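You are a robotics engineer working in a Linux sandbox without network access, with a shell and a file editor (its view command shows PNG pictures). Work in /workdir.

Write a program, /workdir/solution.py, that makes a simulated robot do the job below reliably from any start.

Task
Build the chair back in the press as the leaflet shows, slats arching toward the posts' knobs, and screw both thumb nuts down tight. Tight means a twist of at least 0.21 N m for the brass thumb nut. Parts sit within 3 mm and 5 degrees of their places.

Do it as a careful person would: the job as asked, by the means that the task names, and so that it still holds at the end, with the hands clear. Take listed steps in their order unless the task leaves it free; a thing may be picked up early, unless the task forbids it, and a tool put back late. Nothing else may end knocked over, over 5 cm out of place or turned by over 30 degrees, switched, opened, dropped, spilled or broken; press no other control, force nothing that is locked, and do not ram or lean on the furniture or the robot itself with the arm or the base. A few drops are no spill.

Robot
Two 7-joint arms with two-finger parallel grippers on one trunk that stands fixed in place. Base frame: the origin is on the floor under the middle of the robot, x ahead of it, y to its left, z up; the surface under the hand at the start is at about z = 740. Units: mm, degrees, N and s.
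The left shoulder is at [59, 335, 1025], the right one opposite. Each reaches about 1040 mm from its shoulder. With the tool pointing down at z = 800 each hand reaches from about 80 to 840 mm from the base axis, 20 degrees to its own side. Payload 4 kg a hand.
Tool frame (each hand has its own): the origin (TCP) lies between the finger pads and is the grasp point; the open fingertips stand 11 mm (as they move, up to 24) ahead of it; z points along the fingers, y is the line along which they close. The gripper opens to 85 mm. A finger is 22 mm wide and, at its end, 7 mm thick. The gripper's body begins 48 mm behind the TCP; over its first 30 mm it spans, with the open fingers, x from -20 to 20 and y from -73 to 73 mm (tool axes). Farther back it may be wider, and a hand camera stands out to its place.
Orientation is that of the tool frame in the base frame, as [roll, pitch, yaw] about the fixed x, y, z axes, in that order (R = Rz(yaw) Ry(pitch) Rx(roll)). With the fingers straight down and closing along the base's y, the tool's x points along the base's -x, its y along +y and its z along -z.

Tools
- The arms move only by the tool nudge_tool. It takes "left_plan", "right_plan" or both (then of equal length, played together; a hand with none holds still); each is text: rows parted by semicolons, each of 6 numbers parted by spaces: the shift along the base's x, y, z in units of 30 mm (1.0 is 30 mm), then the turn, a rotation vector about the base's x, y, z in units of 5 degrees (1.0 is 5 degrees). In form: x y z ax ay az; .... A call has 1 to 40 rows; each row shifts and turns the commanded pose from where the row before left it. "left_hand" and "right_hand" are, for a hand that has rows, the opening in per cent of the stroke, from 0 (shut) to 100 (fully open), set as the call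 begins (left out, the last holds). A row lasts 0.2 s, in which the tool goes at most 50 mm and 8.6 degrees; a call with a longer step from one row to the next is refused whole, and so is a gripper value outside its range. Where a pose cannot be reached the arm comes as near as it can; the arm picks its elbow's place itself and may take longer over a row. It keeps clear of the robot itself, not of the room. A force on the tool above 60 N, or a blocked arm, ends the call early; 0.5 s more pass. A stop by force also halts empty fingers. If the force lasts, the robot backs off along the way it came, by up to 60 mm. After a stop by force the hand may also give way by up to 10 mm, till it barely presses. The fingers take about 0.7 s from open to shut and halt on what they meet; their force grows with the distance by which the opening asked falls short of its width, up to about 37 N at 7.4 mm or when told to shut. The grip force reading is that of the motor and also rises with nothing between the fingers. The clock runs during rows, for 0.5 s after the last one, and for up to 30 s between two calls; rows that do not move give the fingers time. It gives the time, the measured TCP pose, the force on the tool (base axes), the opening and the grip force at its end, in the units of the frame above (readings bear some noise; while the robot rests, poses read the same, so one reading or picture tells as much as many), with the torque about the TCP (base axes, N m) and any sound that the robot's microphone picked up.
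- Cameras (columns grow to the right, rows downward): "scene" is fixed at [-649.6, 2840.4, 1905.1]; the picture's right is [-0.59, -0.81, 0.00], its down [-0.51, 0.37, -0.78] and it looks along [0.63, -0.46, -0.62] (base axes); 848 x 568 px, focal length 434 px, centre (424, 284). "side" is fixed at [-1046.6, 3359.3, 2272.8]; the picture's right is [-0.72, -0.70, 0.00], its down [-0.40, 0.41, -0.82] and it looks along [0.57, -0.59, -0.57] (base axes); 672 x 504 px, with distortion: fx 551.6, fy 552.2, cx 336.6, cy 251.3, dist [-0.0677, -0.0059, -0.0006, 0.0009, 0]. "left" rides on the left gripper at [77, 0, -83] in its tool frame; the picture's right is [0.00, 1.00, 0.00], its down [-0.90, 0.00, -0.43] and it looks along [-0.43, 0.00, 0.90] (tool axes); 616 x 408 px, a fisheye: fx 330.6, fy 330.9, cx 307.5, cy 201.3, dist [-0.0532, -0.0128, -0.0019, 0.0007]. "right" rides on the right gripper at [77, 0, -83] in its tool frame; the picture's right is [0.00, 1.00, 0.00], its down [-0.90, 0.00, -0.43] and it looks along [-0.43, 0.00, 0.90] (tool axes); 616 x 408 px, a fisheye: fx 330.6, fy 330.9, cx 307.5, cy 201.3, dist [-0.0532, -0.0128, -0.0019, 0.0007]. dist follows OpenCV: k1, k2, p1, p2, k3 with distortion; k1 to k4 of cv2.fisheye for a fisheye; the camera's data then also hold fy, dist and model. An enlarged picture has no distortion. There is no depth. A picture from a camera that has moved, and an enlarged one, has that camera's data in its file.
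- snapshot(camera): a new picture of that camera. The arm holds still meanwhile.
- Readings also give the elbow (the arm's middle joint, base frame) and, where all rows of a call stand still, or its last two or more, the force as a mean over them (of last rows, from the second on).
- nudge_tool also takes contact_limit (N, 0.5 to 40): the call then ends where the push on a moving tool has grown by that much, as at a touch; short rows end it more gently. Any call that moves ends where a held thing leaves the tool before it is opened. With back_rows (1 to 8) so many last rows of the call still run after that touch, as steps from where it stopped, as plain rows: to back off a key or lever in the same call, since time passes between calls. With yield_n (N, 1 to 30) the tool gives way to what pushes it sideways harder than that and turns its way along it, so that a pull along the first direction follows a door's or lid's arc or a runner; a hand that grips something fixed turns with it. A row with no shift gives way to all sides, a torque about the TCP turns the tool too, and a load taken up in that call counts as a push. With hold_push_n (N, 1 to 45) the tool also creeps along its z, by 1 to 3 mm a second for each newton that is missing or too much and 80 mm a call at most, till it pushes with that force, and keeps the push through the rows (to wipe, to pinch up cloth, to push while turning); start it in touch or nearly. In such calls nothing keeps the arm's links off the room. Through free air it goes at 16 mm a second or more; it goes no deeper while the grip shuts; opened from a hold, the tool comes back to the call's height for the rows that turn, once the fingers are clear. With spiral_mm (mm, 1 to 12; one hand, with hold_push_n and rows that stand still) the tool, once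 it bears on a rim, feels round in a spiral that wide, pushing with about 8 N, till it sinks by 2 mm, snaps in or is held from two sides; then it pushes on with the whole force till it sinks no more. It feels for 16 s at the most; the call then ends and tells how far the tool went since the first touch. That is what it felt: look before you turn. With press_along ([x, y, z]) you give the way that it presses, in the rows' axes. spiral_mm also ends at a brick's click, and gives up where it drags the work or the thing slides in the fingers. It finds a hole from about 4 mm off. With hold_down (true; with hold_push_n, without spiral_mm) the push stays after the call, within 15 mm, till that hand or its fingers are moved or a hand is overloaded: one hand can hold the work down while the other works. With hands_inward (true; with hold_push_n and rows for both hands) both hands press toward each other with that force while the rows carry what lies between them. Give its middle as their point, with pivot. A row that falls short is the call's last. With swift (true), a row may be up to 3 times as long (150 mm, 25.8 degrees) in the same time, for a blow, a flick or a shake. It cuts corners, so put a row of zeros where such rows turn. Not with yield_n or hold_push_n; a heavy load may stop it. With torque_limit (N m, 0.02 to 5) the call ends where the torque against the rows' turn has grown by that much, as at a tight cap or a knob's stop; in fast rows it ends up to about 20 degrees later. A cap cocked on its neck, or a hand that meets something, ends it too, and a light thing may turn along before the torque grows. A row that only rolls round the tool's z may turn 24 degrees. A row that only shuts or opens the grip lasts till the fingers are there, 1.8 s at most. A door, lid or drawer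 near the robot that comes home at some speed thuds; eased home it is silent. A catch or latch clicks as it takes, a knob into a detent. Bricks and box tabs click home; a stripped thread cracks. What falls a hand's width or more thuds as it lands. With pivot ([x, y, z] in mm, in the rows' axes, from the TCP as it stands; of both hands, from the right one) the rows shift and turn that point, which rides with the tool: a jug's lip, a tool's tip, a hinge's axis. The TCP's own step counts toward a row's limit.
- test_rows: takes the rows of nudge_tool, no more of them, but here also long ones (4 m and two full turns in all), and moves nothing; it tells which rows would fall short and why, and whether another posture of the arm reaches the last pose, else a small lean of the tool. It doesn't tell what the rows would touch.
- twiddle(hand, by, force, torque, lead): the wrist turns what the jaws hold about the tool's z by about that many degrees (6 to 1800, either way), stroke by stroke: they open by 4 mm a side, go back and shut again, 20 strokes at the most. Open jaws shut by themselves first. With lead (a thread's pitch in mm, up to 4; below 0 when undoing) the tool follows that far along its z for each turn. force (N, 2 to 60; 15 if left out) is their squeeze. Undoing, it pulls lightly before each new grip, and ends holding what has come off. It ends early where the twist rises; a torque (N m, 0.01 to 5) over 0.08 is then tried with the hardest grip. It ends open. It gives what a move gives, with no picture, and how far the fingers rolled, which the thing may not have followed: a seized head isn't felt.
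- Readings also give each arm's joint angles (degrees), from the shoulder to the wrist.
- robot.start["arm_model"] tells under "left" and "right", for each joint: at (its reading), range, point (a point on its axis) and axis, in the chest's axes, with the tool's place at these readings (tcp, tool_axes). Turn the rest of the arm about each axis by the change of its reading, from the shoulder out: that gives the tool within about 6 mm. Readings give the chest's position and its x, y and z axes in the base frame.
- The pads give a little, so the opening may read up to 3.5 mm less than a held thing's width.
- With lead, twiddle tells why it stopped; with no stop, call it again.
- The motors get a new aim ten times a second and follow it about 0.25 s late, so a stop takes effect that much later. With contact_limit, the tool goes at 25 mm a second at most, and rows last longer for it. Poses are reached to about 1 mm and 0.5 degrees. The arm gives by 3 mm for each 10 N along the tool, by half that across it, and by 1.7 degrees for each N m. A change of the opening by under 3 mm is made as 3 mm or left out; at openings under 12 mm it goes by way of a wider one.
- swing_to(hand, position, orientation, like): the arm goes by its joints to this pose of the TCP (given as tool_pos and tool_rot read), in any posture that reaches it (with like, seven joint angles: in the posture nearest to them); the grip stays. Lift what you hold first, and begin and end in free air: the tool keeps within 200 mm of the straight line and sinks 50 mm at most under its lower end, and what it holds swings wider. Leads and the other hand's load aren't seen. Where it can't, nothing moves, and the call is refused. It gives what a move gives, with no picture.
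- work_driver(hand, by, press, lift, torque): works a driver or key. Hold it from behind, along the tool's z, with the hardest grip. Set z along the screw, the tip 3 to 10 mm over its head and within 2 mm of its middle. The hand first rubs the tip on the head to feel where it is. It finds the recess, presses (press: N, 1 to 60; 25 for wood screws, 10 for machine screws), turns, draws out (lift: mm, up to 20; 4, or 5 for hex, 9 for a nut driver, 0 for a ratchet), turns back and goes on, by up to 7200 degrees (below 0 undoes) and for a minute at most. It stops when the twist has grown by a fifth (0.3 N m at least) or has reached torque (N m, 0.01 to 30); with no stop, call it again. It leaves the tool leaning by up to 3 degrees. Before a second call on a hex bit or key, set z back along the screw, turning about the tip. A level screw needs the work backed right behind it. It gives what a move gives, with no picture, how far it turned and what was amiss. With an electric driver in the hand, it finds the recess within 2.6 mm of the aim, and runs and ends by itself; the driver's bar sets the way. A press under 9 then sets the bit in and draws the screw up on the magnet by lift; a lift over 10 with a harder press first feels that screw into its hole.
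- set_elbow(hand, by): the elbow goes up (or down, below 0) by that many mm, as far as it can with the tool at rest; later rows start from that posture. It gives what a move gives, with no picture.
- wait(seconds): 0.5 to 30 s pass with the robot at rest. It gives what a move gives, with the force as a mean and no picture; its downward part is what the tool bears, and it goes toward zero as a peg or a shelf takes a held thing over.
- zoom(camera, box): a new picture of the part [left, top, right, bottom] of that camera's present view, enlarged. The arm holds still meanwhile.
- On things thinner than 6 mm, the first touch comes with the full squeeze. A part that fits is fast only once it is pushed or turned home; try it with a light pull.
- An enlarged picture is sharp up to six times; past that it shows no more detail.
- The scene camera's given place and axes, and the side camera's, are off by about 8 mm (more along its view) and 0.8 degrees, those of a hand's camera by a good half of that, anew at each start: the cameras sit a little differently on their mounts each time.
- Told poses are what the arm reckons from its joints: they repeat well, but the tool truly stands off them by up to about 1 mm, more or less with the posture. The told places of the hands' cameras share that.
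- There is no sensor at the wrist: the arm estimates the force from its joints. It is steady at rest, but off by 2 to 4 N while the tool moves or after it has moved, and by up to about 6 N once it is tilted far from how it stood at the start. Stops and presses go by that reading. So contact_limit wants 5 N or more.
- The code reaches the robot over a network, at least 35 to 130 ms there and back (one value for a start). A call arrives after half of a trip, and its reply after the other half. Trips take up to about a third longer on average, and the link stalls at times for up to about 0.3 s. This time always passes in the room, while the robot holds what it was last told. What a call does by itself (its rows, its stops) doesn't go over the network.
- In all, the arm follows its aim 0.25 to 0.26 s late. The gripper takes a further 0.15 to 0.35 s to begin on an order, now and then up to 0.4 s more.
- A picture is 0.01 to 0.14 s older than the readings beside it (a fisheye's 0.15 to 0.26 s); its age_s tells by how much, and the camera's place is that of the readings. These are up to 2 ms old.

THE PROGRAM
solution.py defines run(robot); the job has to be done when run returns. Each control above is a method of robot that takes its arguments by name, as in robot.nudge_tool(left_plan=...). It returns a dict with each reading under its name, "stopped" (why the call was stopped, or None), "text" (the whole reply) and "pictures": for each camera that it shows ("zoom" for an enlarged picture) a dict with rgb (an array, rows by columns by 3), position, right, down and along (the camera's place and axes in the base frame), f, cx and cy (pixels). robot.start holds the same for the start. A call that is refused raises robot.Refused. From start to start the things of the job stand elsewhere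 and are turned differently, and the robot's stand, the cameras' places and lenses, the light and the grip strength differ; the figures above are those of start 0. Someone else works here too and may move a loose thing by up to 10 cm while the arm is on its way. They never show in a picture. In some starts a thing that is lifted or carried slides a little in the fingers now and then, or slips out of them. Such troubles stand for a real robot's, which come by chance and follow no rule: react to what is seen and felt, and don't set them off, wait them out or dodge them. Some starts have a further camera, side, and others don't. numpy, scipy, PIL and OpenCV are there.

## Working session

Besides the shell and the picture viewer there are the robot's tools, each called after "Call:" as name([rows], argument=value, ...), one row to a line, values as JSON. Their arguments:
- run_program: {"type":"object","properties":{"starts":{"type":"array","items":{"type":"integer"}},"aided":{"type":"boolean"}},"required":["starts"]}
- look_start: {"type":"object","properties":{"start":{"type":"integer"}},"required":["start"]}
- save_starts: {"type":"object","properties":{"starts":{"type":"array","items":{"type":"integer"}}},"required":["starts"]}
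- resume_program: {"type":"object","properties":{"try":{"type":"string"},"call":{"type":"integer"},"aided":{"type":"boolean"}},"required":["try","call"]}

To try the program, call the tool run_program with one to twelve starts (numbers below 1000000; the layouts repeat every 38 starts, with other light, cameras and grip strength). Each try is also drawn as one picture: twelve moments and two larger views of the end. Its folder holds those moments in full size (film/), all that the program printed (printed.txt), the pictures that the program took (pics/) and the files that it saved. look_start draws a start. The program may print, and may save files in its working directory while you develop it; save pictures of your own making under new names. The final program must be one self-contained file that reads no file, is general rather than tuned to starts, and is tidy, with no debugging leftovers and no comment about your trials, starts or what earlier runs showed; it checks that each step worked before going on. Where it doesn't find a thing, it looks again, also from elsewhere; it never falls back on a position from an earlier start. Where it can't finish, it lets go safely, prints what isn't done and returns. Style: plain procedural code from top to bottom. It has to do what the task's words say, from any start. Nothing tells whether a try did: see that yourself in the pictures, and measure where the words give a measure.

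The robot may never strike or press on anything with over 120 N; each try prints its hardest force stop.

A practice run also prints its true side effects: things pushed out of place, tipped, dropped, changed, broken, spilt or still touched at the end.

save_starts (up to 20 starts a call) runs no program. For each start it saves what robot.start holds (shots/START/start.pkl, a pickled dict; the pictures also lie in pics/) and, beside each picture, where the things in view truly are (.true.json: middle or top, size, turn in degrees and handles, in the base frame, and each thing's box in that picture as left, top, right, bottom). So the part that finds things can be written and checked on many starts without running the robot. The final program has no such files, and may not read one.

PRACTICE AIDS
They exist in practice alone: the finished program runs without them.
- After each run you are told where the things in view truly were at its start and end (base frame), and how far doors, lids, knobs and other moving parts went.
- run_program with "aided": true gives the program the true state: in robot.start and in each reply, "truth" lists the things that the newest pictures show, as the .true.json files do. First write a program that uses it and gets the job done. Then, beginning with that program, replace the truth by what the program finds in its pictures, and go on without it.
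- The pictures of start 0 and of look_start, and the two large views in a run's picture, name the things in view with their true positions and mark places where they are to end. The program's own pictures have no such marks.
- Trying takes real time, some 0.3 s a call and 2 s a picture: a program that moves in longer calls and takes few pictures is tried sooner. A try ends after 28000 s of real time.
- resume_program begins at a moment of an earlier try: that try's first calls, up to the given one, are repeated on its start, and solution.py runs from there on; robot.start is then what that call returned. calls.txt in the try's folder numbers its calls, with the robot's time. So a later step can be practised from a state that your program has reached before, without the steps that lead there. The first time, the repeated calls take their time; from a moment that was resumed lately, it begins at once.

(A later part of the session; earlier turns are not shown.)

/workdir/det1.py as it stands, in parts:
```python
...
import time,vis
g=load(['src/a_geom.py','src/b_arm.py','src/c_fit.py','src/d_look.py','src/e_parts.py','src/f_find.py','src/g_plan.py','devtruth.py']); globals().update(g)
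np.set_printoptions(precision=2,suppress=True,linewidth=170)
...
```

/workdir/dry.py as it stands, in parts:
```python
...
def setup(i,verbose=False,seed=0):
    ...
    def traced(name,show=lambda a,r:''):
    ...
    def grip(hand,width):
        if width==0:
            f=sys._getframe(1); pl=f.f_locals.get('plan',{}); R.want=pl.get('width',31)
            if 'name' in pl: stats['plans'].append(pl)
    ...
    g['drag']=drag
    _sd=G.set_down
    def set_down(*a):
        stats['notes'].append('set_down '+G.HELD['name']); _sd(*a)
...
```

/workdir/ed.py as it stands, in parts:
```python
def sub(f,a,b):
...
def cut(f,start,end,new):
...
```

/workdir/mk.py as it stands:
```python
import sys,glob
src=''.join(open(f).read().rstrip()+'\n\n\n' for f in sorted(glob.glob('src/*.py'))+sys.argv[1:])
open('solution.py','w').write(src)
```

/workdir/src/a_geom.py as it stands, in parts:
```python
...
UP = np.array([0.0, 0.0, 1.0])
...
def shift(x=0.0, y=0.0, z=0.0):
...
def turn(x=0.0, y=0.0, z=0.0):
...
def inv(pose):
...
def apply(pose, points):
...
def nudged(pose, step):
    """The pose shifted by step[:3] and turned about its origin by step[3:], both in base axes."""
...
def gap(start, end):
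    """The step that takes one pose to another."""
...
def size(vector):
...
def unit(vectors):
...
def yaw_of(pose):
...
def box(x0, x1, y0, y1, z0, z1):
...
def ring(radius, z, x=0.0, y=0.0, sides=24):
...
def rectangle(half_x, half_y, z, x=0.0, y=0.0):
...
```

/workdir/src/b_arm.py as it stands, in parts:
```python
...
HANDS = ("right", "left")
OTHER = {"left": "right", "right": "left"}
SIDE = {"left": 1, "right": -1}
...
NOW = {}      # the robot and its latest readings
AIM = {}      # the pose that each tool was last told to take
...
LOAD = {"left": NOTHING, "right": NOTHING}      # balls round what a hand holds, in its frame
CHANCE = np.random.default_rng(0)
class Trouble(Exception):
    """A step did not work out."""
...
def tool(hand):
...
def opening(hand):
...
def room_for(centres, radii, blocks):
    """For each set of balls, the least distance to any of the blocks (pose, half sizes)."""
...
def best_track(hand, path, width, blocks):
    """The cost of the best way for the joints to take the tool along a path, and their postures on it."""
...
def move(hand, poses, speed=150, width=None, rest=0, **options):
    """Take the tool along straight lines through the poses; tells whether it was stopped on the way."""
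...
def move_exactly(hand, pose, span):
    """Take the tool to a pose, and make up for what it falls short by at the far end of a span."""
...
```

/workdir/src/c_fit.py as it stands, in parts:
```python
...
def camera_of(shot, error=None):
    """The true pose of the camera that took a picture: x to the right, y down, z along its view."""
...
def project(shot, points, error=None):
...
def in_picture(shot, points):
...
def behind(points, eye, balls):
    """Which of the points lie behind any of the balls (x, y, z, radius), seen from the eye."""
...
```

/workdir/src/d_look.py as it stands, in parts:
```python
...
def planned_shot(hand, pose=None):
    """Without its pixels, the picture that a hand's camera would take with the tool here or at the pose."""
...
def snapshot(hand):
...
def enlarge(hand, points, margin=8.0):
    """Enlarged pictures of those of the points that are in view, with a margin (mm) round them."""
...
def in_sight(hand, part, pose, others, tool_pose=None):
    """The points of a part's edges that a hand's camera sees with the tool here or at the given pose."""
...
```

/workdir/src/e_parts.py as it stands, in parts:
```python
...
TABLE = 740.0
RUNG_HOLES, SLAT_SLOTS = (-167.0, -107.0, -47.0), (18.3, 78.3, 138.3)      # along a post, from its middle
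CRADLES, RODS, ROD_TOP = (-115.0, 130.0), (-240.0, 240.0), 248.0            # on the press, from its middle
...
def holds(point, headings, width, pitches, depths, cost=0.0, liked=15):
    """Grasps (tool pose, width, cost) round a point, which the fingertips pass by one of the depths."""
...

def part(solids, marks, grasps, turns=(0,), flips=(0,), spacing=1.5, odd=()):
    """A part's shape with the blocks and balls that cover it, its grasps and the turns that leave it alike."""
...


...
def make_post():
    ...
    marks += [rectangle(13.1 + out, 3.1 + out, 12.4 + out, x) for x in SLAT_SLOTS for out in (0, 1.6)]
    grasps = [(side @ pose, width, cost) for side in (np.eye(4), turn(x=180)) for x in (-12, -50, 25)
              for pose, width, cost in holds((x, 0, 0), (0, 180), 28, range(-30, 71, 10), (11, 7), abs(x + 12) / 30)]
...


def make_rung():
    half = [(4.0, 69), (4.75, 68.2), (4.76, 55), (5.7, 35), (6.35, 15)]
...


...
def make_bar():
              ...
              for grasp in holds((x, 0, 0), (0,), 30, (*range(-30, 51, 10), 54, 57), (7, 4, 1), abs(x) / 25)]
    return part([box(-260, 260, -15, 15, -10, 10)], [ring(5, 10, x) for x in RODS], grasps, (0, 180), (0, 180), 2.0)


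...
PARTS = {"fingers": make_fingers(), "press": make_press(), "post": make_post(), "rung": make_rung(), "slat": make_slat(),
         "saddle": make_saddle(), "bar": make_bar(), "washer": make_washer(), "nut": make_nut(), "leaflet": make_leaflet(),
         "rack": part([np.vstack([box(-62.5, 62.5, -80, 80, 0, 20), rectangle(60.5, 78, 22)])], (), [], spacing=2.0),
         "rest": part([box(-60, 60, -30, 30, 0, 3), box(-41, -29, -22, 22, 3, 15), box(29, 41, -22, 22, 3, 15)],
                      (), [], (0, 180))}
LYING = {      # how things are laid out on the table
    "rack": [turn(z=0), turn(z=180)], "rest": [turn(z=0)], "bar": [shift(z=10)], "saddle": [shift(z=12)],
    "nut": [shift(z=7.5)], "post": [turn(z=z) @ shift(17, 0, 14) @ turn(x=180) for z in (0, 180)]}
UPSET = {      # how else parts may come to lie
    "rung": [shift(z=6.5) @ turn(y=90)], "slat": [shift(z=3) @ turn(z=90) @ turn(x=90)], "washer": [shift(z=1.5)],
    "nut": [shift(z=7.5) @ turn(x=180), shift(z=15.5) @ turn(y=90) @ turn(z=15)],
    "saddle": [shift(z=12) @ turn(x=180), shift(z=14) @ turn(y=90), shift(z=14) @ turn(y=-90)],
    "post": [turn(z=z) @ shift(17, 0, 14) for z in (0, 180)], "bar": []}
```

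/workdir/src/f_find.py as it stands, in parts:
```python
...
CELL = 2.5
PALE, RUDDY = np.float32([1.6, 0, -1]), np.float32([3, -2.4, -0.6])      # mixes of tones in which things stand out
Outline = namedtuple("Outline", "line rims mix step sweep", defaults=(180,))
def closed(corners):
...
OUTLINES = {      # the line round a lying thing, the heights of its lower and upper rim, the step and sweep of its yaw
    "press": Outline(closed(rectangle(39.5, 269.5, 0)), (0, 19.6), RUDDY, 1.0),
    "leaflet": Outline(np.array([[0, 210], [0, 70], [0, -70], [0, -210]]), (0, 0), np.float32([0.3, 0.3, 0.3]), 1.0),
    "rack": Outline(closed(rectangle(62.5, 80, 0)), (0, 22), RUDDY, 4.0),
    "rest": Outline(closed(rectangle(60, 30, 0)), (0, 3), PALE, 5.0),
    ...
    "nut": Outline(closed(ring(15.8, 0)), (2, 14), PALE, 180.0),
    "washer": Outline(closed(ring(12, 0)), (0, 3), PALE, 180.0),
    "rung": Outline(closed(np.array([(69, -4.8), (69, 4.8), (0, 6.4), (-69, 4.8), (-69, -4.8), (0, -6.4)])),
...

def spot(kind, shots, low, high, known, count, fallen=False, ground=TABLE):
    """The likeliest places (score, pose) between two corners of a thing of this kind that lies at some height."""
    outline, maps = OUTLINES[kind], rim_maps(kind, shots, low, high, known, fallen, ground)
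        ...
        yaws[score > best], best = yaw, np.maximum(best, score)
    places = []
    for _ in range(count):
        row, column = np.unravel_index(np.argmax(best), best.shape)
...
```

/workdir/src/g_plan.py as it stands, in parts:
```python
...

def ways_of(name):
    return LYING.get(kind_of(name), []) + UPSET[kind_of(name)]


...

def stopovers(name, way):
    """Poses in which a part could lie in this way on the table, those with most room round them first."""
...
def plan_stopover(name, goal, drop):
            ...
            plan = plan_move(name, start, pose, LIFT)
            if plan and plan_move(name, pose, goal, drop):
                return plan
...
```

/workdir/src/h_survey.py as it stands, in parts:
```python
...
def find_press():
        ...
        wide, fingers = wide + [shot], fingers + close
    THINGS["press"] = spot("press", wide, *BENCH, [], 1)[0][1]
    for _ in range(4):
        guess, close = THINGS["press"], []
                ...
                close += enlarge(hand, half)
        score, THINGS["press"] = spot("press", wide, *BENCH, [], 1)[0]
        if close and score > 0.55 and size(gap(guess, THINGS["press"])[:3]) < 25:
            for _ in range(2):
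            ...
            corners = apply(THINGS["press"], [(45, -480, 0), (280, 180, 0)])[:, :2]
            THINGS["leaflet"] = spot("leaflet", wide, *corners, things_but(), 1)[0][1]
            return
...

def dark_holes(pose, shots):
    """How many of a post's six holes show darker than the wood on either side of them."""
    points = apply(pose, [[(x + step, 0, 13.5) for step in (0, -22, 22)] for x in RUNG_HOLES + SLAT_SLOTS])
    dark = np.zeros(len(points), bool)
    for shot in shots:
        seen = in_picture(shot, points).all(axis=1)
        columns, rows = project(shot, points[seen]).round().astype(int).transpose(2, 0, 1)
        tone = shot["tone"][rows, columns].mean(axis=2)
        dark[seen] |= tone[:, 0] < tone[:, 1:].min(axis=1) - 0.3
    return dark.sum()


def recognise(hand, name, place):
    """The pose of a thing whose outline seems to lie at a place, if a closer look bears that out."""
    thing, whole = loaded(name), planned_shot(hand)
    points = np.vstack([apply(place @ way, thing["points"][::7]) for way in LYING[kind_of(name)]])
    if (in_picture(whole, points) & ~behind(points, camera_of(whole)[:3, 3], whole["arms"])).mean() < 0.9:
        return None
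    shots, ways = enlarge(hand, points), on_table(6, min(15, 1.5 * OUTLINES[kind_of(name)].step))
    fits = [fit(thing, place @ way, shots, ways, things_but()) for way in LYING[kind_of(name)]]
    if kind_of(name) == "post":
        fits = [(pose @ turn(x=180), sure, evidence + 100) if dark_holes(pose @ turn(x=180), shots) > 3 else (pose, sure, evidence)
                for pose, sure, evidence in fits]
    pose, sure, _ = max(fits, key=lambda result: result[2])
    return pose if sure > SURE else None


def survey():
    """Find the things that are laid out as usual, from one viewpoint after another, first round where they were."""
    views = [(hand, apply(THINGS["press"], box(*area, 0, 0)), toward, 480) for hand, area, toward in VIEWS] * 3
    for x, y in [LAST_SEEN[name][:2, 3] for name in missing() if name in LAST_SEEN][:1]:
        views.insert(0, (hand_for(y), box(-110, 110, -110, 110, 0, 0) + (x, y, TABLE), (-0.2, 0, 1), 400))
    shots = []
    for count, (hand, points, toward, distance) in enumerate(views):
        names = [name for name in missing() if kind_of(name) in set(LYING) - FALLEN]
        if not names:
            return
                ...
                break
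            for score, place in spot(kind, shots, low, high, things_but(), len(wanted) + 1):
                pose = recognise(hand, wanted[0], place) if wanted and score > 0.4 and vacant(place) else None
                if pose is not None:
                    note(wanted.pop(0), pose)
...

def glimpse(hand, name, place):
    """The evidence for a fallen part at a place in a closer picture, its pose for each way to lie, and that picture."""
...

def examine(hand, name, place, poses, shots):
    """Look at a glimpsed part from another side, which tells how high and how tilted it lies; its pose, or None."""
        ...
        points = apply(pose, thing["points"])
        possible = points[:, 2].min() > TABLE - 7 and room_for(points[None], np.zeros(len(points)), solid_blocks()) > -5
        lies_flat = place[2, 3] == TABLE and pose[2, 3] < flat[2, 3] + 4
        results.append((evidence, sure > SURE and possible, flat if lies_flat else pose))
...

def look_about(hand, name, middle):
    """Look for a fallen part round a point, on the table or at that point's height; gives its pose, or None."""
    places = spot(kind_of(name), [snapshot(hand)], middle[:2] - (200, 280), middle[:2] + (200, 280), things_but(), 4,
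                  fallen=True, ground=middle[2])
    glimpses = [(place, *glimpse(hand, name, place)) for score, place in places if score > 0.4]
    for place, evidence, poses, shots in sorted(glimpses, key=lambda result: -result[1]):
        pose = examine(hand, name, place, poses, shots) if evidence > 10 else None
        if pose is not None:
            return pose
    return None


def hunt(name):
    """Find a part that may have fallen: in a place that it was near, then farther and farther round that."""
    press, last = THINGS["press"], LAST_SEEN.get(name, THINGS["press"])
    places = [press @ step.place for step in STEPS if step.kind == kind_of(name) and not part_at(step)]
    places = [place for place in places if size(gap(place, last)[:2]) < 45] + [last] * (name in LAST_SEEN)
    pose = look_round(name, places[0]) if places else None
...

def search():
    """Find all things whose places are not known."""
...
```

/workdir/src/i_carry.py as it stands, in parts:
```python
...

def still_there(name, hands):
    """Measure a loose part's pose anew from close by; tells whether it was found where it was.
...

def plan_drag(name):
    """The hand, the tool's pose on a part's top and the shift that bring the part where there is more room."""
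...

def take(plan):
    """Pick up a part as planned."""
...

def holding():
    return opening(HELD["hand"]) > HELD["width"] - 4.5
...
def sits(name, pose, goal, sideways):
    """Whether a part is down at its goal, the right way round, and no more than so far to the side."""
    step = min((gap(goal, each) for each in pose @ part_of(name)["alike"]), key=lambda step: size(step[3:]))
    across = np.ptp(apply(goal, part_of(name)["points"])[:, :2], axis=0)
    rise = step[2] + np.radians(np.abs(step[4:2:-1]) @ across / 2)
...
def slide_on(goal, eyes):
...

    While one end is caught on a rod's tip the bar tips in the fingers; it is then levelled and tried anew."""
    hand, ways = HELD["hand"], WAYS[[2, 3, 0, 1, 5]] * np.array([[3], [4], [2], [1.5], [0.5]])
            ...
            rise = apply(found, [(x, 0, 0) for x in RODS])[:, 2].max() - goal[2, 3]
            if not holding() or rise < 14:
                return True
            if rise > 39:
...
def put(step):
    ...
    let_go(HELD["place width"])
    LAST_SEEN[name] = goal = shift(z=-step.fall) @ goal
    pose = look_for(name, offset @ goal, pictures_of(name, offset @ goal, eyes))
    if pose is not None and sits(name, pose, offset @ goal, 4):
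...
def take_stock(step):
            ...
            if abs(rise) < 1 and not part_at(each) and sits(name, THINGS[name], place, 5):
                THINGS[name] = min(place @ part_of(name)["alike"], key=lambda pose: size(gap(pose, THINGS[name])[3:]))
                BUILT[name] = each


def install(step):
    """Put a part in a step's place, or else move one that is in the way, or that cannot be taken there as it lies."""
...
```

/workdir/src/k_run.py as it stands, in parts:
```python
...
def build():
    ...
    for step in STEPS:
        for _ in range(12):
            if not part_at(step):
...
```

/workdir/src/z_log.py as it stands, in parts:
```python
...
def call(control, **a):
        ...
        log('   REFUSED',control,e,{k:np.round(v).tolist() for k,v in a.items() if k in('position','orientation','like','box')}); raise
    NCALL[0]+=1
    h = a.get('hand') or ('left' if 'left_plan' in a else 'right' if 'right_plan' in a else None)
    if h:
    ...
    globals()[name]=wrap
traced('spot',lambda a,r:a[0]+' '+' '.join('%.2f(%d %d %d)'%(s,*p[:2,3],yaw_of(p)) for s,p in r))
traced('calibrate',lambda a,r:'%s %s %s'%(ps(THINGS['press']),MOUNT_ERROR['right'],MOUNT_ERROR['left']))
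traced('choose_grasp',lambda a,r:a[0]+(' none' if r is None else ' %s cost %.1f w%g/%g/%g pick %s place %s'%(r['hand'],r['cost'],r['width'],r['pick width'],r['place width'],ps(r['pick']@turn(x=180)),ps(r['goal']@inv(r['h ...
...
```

View /workdir/v/a.png

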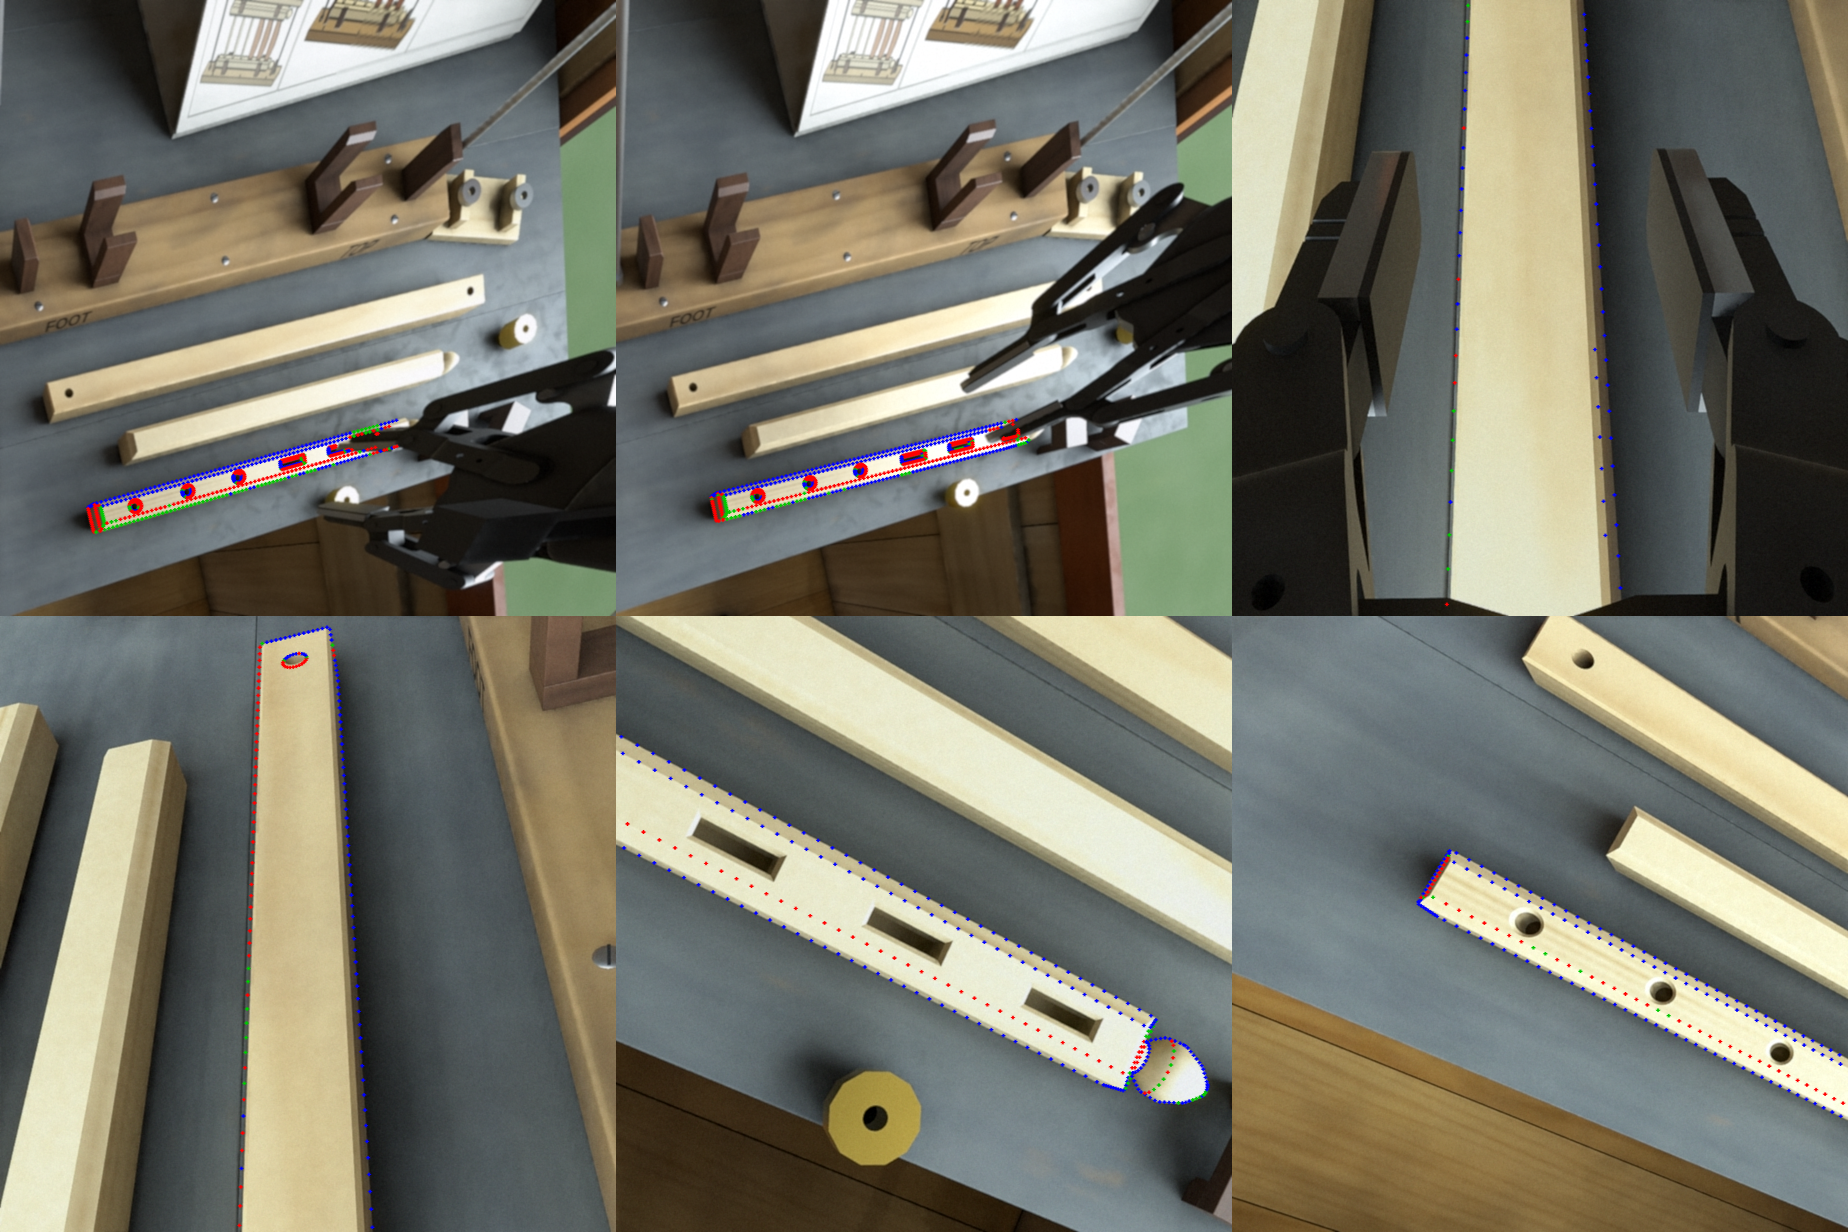

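```bash
cd /workdir && cat > /tmp/e.py <<'EOF'
import sys; sys.path.insert(0,'/workdir')
from ed import *
# ---- parts
cut('e_parts.py','    grasps = [(side @ pose, width, cost) for side in','def make_rung','''    faces = [grasp for x in (-12, -50, 25)
             for grasp in holds((x, 0, 0), (0, 180), 28, range(-30, 71, 10), (11, 7), abs(x + 12) / 30)]
    bevels = holds((-12, 0, 0), (0, 180), 32.5, range(-20, 21, 10), (7, 4), 2.0, liked=0)
    return part([body, knob], marks, rolled(faces, range(0, 360, 90)) + rolled(bevels, range(45, 360, 90)), spacing=2.0)


''')
sub('e_parts.py','def part(solids,','''def rolled(grasps, angles):
    return [(turn(x=angle) @ pose, width, cost) for angle in angles for pose, width, cost in grasps]


def part(solids,''')
sub('e_parts.py','''    return part([box(-260, 260, -15, 15, -10, 10)], [ring(5, 10, x) for x in RODS], grasps, (0, 180), (0, 180), 2.0)''',
'''    marks = [ring(5, 10 * side, x)[::side] for x in RODS for side in (1, -1)]
    return part([box(-260, 260, -15, 15, -10, 10)], marks, grasps, (0, 180), (0, 180), 2.0,
                rolled(holds((0, 0, 0), (0,), 20, range(-30, 51, 10), (7, 1)), (90,)))''')
cut('e_parts.py','UPSET = {',None,'''UPSET = {      # how else parts may come to lie; upended, they have another outline
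    "rung": [shift(z=6.5) @ turn(y=90)],
    "slat": [shift(z=3) @ turn(z=90) @ turn(x=90)],
    "washer": [shift(z=1.5)],
    "nut": [shift(z=7.5) @ turn(x=180)],
    "nut upended": [turn(z=z) @ shift(-2.5, 0, 15.5) @ turn(y=90) @ turn(z=15) for z in (0, 180)],
    "saddle": [shift(z=12) @ turn(x=180), shift(z=14) @ turn(y=90), shift(z=14) @ turn(y=-90)],
    "saddle upended": [turn(z=z) @ shift(z=25) @ turn(x=90) for z in range(0, 360, 90)],
    "bar": [],
    "bar upended": [shift(z=15) @ turn(x=90)],
    "post": [shift(17, 0, 14) @ turn(x=x) for x in (0, 90, -90)]
    + [turn(z=z) @ shift(17, 0, 16.3) @ turn(x=135) for z in (0, 180)]}

# How a long part is tipped over an edge: where along it and how wide and deep it is gripped, the tool's first lean and
# its sweep, and the angle by which the part then comes to rest.
Roll = namedtuple("Roll", "along width depths first sweep angle")
ROLLS = {"post": Roll(188, 23, (4, 2.5), -23, 45, 45), "bar": Roll(0, 20, (-3,), 0, 55, 90)}
''')
sub('f_find.py','''    "washer": Outline(''','''    "bar upended": Outline(closed(rectangle(260, 10, 0)), (0, 30), PALE, 1.0),
    "saddle upended": Outline(closed(rectangle(14, 12, 0)), (2, 50), RUDDY, 15.0, 90),
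    "nut upended": Outline(closed(rectangle(5, 14, 0)), (10, 20), PALE, 15.0),
    "washer": Outline(''')
# ---- plans
sub('g_plan.py','''def ways_of(name):
    return LYING.get(kind_of(name), []) + UPSET[kind_of(name)]
''','''def stances_of(name):
    """For each outline that a part may show, the ways in which it then lies."""
    return {key: LYING.get(key, []) + ways for key, ways in UPSET.items() if kind_of(key) == kind_of(name)}


def ways_of(name):
    return [way for ways in stances_of(name).values() for way in ways]


def alike_nearest(name, place, pose):
    """Of the poses in which a part fills a place alike, the one that is turned most like the given pose."""
    return min(place @ part_of(name)["alike"], key=lambda each: size(gap(each, pose)[3:]))
''')
sub('g_plan.py','def stopovers(name, way):','''def plan_roll(name, pose, goal, drop):
    """The hand, the tool's path and the pose after, for tipping a long part on the table toward its goal; or None."""
    roll, blocks, options = ROLLS.get(kind_of(name)), blocks_but(name), []
    if not roll or pose[2, 3] > TABLE + 18 or abs(pose[2, 0]) > 0.02:
        return None
    level = shift(*apply(pose, (roll.along, 0, 0))) @ turn(z=yaw_of(pose))
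    _, across, height = apply(inv(level) @ pose, part_of(name)["solids"][0]).T
    for way in (1, -1):
        edge = level @ shift(0, -way * np.abs(across[height < height.min() + 2]).max(), height.min())
        *stroke, whole = (edge @ turn(x=way * x) @ inv(edge) for x in [*np.linspace(0, roll.sweep, 7), roll.angle])
        if upset(name, whole @ pose, goal) > upset(name, pose, goal) - 20 and not plan_move(name, whole @ pose, goal, drop):
            continue
        grasps = holds((0, 0, 0), (0, 180), roll.width, (-15, 0, 15, 30), roll.depths, liked=0)
        for hand, (grasp, _, cost) in itertools.product(HANDS, rolled(grasps, [way * roll.first])):
            path = [tipped @ level @ grasp for tipped in stroke]
            path = [path[0] @ shift(z=-BACK_OFF), *path, path[-1] @ shift(z=-BACK_OFF)]
            cost += best_track(hand, path, roll.width + 7, blocks)[0] + max(0, -SIDE[hand] * level[1, 3]) / 100
            options += [(cost, hand, path, whole @ pose)] * bool(np.isfinite(cost))
    return min(options, key=lambda option: option[0])[1:] if options else None


def stopovers(name, way):''')
sub('g_plan.py','            if plan and plan_move(name, pose, goal, drop):','            if plan and (plan_move(name, pose, goal, drop) or plan_roll(name, pose, goal, drop)):')
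# ---- survey
cut('h_survey.py','def dark_holes(','def survey():','''def recognise(hand, name, place):
    """The pose of a thing whose outline seems to lie at a place, if a closer look bears that out."""
    thing, whole = loaded(name), planned_shot(hand)
    points = np.vstack([apply(place @ way, thing["points"][::7]) for way in LYING[kind_of(name)]])
    if (in_picture(whole, points) & ~behind(points, camera_of(whole)[:3, 3], whole["arms"])).mean() < 0.9:
        return None
    shots, ways = enlarge(hand, points), on_table(6, min(15, 1.5 * OUTLINES[kind_of(name)].step))
    fits = [fit(thing, place @ way, shots, ways, things_but()) for way in LYING[kind_of(name)]]
    pose, sure, _ = max(fits, key=lambda result: result[2])
    return pose if sure > SURE else None


''')
sub('h_survey.py','''            for score, place in spot(kind, shots, low, high, things_but(), len(wanted) + 1):
                pose = recognise(hand, wanted[0], place) if wanted and score > 0.4 and vacant(place) else None
''','''            for place in itertools.islice(filter(vacant, spot(kind, shots, low, high, things_but())), len(wanted) + 1):
                pose = recognise(hand, wanted[0], place) if wanted else None
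''')
cut('f_find.py','    places = []\n',None,'''    while best.max() > least:
        row, column = np.unravel_index(np.argmax(best), best.shape)
        yield shift(low[0] + row * CELL, low[1] + column * CELL, ground) @ turn(z=yaws[row, column])
        cv2.circle(best, (int(column), int(row)), 10, 0.0, -1)
''')
sub('f_find.py','''def spot(kind, shots, low, high, known, count, fallen=False, ground=TABLE):
    """The likeliest places (score, pose) between two corners of a thing of this kind that lies at some height."""''',
'''def spot(kind, shots, low, high, known, least=0.45, fallen=False, ground=TABLE):
    """The places between two corners where a thing's outline shows at least so plainly, the plainest first."""''')
sub('h_survey.py','''spot("press", wide, *BENCH, [], 1)[0][1]
    for _ in range(4):''','''next(spot("press", wide, *BENCH, [], 0))
    for _ in range(4):''')
sub('h_survey.py','''        score, THINGS["press"] = spot("press", wide, *BENCH, [], 1)[0]
        if close and score > 0.55 and size(gap(guess, THINGS["press"])[:3]) < 25:''','''        THINGS["press"] = next(spot("press", wide, *BENCH, [], 0.55), guess)
        if close and THINGS["press"] is not guess and size(gap(guess, THINGS["press"])[:3]) < 25:''')
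sub('h_survey.py','''spot("leaflet", wide, *corners, things_but(), 1)[0][1]''','''next(spot("leaflet", wide, *corners, things_but(), 0))''')
cut('h_survey.py','def glimpse(','def examine(','''def glimpse(hand, name, stance, place):
    """The evidence for a fallen part at a place in a closer picture, its likeliest poses there, and that picture."""
    thing, poses = part_of(name), [place @ way for way in stances_of(name)[stance]]
    shots = enlarge(hand, np.vstack([apply(pose, thing["points"][::7]) for pose in poses]), 12)
    fits = [fit(thing, pose, shots, on_table(6, min(15, 2 * OUTLINES[stance].step))) for pose in poses]
    fits.sort(key=lambda result: -result[2])
    return fits[0][2], [pose for pose, _, _ in fits[:4]], shots


''')
sub('h_survey.py','''        possible = points[:, 2].min() > TABLE - 7 and room_for(points[None], np.zeros(len(points)), solid_blocks()) > -5
''','''        possible = (points[:, 2].min() > TABLE - 7 and room_for(points[None], np.zeros(len(points)), solid_blocks()) > -5
                    and not known_at(name, pose))
''')
sub('h_survey.py','def glimpse(','''def known_at(name, pose):
    """Whether another part of the same kind is known to be at about this pose."""
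    return any(kind_of(other) == kind_of(name) and size(gap(pose, THINGS[other])[:3]) < 5 for other in THINGS)


def glimpse(''')
cut('h_survey.py','def look_about(','def hunt(','''def look_about(hand, name, middle):
    """Look for a fallen part round a point, on the table or at that point's height; gives its pose, or None."""
    shots, corners, glimpses = [snapshot(hand)], (middle[:2] - (200, 280), middle[:2] + (200, 280)), []
    for stance in stances_of(name):
        places = list(itertools.islice(spot(stance, shots, *corners, things_but(), 0.4, True, middle[2]), 30))
        count = 1 if stance != kind_of(name) else 3
        places = places[:count] + list(filter(vacant, places[count:]))[:count]
        glimpses += [(place, *glimpse(hand, name, stance, place)) for place in places]
    glimpses = [each for each in glimpses if each[1] > 10 and not known_at(name, each[2][0])]
    for place, _, poses, shots in sorted(glimpses, key=lambda each: -each[1])[:4]:
        pose = examine(hand, name, place, poses, shots)
        if pose is not None:
            return pose
    return None


''')
cut('h_survey.py','def search():',None,'''def dark_holes(pose, shots):
    """How many of a post's six holes show darker than the wood on either side of them."""
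    points = apply(pose, [[(x + step, 0, 13.5) for step in (0, -22, 22)] for x in RUNG_HOLES + SLAT_SLOTS])
    dark = np.zeros(len(points), bool)
    for shot in shots:
        seen = in_picture(shot, points).all(axis=1) & (unit(camera_of(shot)[:3, 3] - points[:, 0]) @ pose[:3, 2] > 0.3)
        columns, rows = project(shot, points[seen]).round().astype(int).transpose(2, 0, 1)
        tone = shot["tone"][rows, columns].mean(axis=2)
        dark[seen] |= tone[:, 0] < tone[:, 1:].min(axis=1) - 0.3
    return dark.sum()


def look_over(name):
    """Look at a post from both sides, to make sure which face has the holes and which end the knob."""
    pose, hand = THINGS[name], hand_for(THINGS[name][1, 3])
    poses = [pose @ shift(-17) @ turn(z=z) @ turn(x=x) @ shift(17) for z in (0, 180) for x in range(0, 360, 90)]
    points, worth = apply(pose, box(-241, 207, -14, 14, -14, 14)), -5.0 * np.array(poses)[:, 2, 2]
    for side in (1, -1):
        if look_at(hand, points, UP + 0.7 * side * np.cross(UP, pose[:3, 0]), 380):
            shots = enlarge(hand, np.vstack([apply(each, PARTS["post"]["points"][::7]) for each in poses[::4]]))
            fits = [fit(PARTS["post"], each, shots, on_table(5, 1), things_but(name)) for each in poses]
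            worth += [evidence + 100 * (dark_holes(each, shots) > 3) for each, _, evidence in fits]
    THINGS[name] = poses[np.argmax(worth)]


def search():
    """Find all things whose places are not known."""
    posts = [name for name in missing() if kind_of(name) == "post"]
    survey()
    for name in missing():
        if kind_of(name) not in UPSET:
            raise Trouble(f"did not find the {kind_of(name)} that holds small parts")
        hunt(name)
    for name in posts:
        look_over(name)
''')
# ---- carrying
cut('i_carry.py','def still_there(','def plan_drag(','''def still_there(name, hand, point):
    """Measure a loose part's pose anew by what a hand sees of it round a point; tells whether it is still there."""
    for each in [RIDERS[name][0], name] if name in RIDERS else [name]:
        thing, others = loaded(each), things_but(each, *riders_of(each))
        if each not in RIDERS:
            points = in_sight(hand, thing, THINGS[each], others)
            shots = enlarge(hand, points[np.linalg.norm(points - point, axis=1) < 290])
        spread = 1.5 if each in RIDERS else 6
        ways = on_table(spread, min(15, 50 * spread / span_of(each)))
        pose, sure, _ = fit(thing, THINGS[each], shots, ways, others)
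        if sure < SURE - 0.07:
            forget(each)
            RIDERS.pop(each, None)
            return False
        note(each, pose)
    return True


''')
cut('i_carry.py','def take(plan):','def holding():','''def close_on(name, hand, path, width, wide):
    """Bring the open fingers round a part along a path and shut them; gives how the part lay off its known place."""
    before, other, eyes = THINGS[name], OTHER[hand], [(hand, path[1][:3, 3])]
    track, end = go(hand, path, wide, name), far_end(name, before, other)
    if span_of(name) > 100 and watch(other, end, CHANCE.normal((0, 0.5, 1), (0.2, 0.1, 0)), track[::2]):
        eyes.insert(0, (other, end + 100 * unit(end - before[:3, 3])))
    grip(hand, wide)
    if not all(still_there(name, *eye) for eye in eyes):
        raise Trouble(f"the {kind_of(name)} is not where it was")
    thin = apply(before, part_of(name)["points"])[:, 2].max() < TABLE + 8
    pick = shift(z=-1.5 * thin) @ THINGS[name] @ inv(before) @ path[1]
    move_exactly(hand, pick @ shift(z=-45), 50)
    blocked = move(hand, [AIM[hand] @ shift(z=45)], 25, contact_limit=10) and size(gap(tool(hand), pick)[:3]) > 2.5
    if not blocked:
        grip(hand, 0)
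    if blocked or not -4 < opening(hand) - width < 2.5:
        grip(hand, wide)
        move(hand, [AIM[hand] @ shift(z=-BACK_OFF)], 100)
        for each in set(NAMES) & set(THINGS) - set(BUILT) - set(RIDERS):
            if size(gap(THINGS[each], before)[:3]) < 200:
                forget(each)
        raise Trouble(f"could not get hold of the {kind_of(name)}")
    return THINGS[name] @ inv(before)


def roll_over(name, hand, path, after):
    """Tip a long part over an edge, so that it comes to rest on its next face."""
    width = ROLLS[kind_of(name)].width
    offset = close_on(name, hand, path, width, width + 7)
    move(hand, [offset @ pose for pose in path[2:-1]], 15, rest=2)
    grip(hand, width + 7)
    move(hand, [offset @ path[-1]], 60)
    THINGS[name] = offset @ after
    FALLEN.add(kind_of(name))


def take(plan):
    """Pick up a part as planned."""
    name, hand, balls = plan["name"], plan["hand"], part_of(plan["name"])["balls"]
    close_on(name, hand, pick_path(plan["pick"]), plan["width"], plan["pick width"])
    LOAD[hand] = np.c_[apply(plan["held"], balls[:, :3]), balls[:, 3]]
    HELD.update(plan, origin=THINGS[name], seat=RIDERS.pop(name, None))
    TURNING.pop(name, None)
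    forget(name)
    move(hand, [shift(z=LIFT) @ AIM[hand]], 80)
    keep_hold()


''')
sub('i_carry.py','''    step = min((gap(goal, each) for each in pose @ part_of(name)["alike"]), key=lambda step: size(step[3:]))
''','''    step = gap(goal, alike_nearest(name, pose, goal))
''')
sub('i_carry.py','''            if not holding() or rise < 14:
''','''            if not holding() or rise < (39 if abs(goal[2, 2]) < 0.997 else 14):
''')
sub('i_carry.py','''    While one end is caught on a rod's tip the bar tips in the fingers; it is then levelled and tried anew."""''',
'''    While one end is caught on a rod's tip the bar tips in the fingers; it is then levelled and tried anew. A bar
    that is held leaning goes only a little way on, and slides down by itself when it is let go."""''')
sub('i_carry.py','''    LAST_SEEN[name] = goal = shift(z=-step.fall) @ goal
''','''    LAST_SEEN[name] = goal = alike_nearest(name, THINGS["press"] @ step.place, goal)
''')
sub('i_carry.py','''                THINGS[name] = min(place @ part_of(name)["alike"], key=lambda pose: size(gap(pose, THINGS[name])[3:]))
                BUILT[name] = each
''','''                THINGS[name], BUILT[name] = alike_nearest(name, place, THINGS[name]), each
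''')
cut('i_carry.py','def install(step):',None,'''def goal_of(step, name):
    """The pose to which a part is brought; the bar leans if the arms are too short to hold it level over the rods."""
    goal = shift(z=step.fall) @ THINGS["press"] @ step.place
    for lean in (0, 6, 9, 12, 14) if step.kind == "bar" else ():
        leaning = nudged(goal, np.array([-lean / 10, 0, 0, 0, -lean, 0]))
        if choose_grasp(name, leaning, leaning, step.descent + PEEK, part_of(name)["grasps"]):
            return leaning
    return goal


def install(step):
    """Put a part in a step's place, or else move one that is in the way, or that cannot be taken there as it lies."""
    astray = sorted((name for name in loose() if on_press(name, THINGS[name])), key=lambda name: THINGS[name][2, 3])
    names = astray[-1:] or loose(step.kind)
    own = next(each for each in [step] + STEPS if each.kind == kind_of(names[0]) and not part_at(each))
    goal, drop = goal_of(own, names[0]), own.descent + PEEK
    if own is step:
        plans = [choose_grasp(name, THINGS[name], goal, drop, part_of(name)["grasps"]) for name in names]
        plans = [plan for plan in plans if plan] or [plan_move(name, THINGS[name], goal, drop) for name in names]
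        if any(plans):
            take(min(filter(None, plans), key=lambda plan: plan["cost"]))
            return put(step)
    name = min(names, key=lambda name: round(upset(name, THINGS[name], goal) / 45) + CHANCE.random())
    if roll := plan_roll(name, THINGS[name], goal, drop):
        roll_over(name, *roll)
    elif plan := plan_stopover(name, goal, drop):
        take(plan)
        set_down(plan["goal"], plan["place width"])
    elif THINGS[name][2, 3] < TABLE + 16:
        drag(name)
    else:
        raise Trouble(f"found no way to take a {own.kind} to its place")
''')
sub('k_run.py','for _ in range(12):','for _ in range(9):')
# ---- log
sub('z_log.py','''traced('spot',lambda a,r:a[0]+' '+' '.join('%.2f(%d %d %d)'%(s,*p[:2,3],yaw_of(p)) for s,p in r))
''','''traced('look_over',lambda a,r:ps(THINGS[a[0]])+' up %s %s'%(THINGS[a[0]][:3,2].round(1),nearest_truth(THINGS[a[0]],[NOW],'post'))); traced('roll_over'); traced('plan_roll',lambda a,r:'none' if r is None else r[0]+ps(r[2])); traced('dark_holes',lambda a,r:str(r))
''')
sub('z_log.py',"NCALL[0]+=1\n","NCALL[0]+=1\n")
sub('/workdir/dry.py',"pl=f.f_locals.get('plan',{}); R.want=pl.get('width',31)","pl=f.f_back.f_locals.get('plan',{}) if f.f_code.co_name=='close_on' else {}; R.want=f.f_locals.get('width',31)")
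sub('/workdir/dry.py',"    _sd=G.set_down\n","    _ro=G.roll_over\n    def roll_over(*a):\n        stats['notes'].append('roll '+a[0]); _ro(*a)\n    g['roll_over']=roll_over\n    _sd=G.set_down\n")
EOF
python3 /tmp/e.py && python3 --version && python3 mk.py && (timeout 400 python3 dry.py -v 1 > /tmp/d1.txt 2>&1 & timeout 280 python3 dry.py 0 4 > /tmp/d2.txt 2>&1; wait; grep -E "choose_grasp (post|bar)|stopover|!!|px" /tmp/d1.txt | cut -c1-300 | head -60; cat /tmp/d2.txt)
```

```text
Python 3.13.15
  choose_grasp post 0 none [0.9s]
  choose_grasp post 1 none [0.0s]
  choose_grasp post 0 none [0.9s]
  choose_grasp post 0 none [0.0s]
  choose_grasp post 1 none [0.0s]
  choose_grasp post 1 none [0.0s]
  choose_grasp post 0 none [0.3s]
  choose_grasp post 0 none [0.0s]
  choose_grasp post 0 right cost 5.8 w32.5/48.5/42.5 pick (574 -32 776 y90 t10) place (786 -35 796 y84 t46) [1.0s]
  choose_grasp post 0 left cost 1.7 w28/44/44 pick (561 -34 767 y-90 t10) place (523 131 767 y-80 t10) [2.2s]
  choose_grasp post 0 none [1.0s]
  choose_grasp post 0 none [0.0s]
  choose_grasp post 0 none [0.3s]
  choose_grasp post 0 none [0.0s]
  choose_grasp post 0 left cost 5.8 w32.5/48.5/42.5 pick (535 132 776 y-80 t0) place (786 -37 796 y-89 t45) [0.9s]
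  plan_stopover  [5.1s]
  choose_grasp post 0 none [1.0s]
  choose_grasp post 1 none [0.0s]
  choose_grasp post 0 none [1.0s]
  choose_grasp post 0 none [0.0s]
  choose_grasp post 1 none [0.0s]
  choose_grasp post 1 none [0.0s]
  choose_grasp post 0 none [0.3s]
  choose_grasp post 0 none [0.0s]
  choose_grasp post 0 left cost 5.1 w32.5/48.5/42.5 pick (535 132 776 y-80 t0) place (786 -37 796 y-89 t45) [0.8s]
  choose_grasp post 0 left cost 5.7 w32.5/48.5/42.5 pick (535 132 776 y-80 t0) place (786 -37 796 y-89 t45) [0.9s]
  choose_grasp post 1 none [0.0s]
  choose_grasp post 1 none [0.8s]
  choose_grasp post 1 none [0.8s]
  choose_grasp post 1 none [0.0s]
  choose_grasp post 1 none [0.2s]
  choose_grasp post 1 none [0.0s]
  choose_grasp post 1 right cost 4.5 w32.5/48.5/48.5 pick (637 -89 773 y-91 t0) place (788 -37 932 y-89 t45) [0.9s]
  choose_grasp post 1 right cost 4.3 w32.5/48.5/48.5 pick (637 -89 773 y-91 t0) place (788 -37 932 y-89 t45) [1.0s]
  choose_grasp bar none [0.0s]
  choose_grasp bar none [0.0s]
  choose_grasp bar none [0.1s]
  choose_grasp bar left cost 13.0 w30/46/46 pick (795 10 968 y-107 t58) place (795 10 968 y-107 t58) [1.2s]
  choose_grasp bar left cost 10.0 w30/46/46 pick (692 -37 763 y-91 t57) place (795 10 968 y-107 t58) [2.1s]
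1 px799 py-42 OK cpu 55 clock 1000 sw 115 short 0 pol2 pol6 rul2 rul2 rul2 sll12 sll8 sll7 por4 sal4 sar6 bal10 war4 war2 nul2 l45/30/90 nur1 r30/30/60 {'set_down post 0': 1, 'roll post 0': 1, 'roll post 1': 1}
0 px604 py11 OK cpu 50 clock 821 sw 98 short 0 pol2 rul1 rul1 rul1 sll4 sll2 sll1 pol2 sar3 sar3 bal2 wal4 war1 nul3 l0/60/180 nur2 r0/90/180 
4 px753 py-43 OK cpu 50 clock 949 sw 112 short 0 por7 rul2 rul1 rul1 sll8 sll6 sll5 por7 sar8 sar2 bar8 war4 war2 nur5 l30/30/90 nur2 r45/30/90 {'drag saddle 1': 2, 'search saddle 1': 2}
```

```bash
cd /workdir && python3 mk.py && wc -l src/*.py solution.py && ls runs | tail -5
```

```text
   135 src/a_geom.py
   367 src/b_arm.py
   174 src/c_fit.py
    93 src/d_look.py
   153 src/e_parts.py
   112 src/f_find.py
   222 src/g_plan.py
   307 src/h_survey.py
   417 src/i_carry.py
   114 src/j_screw.py
    58 src/k_run.py
    83 src/z_log.py
  2259 solution.py
  4494 total
038_start75
038_start8
039_start75
040_start1
041_start1
```

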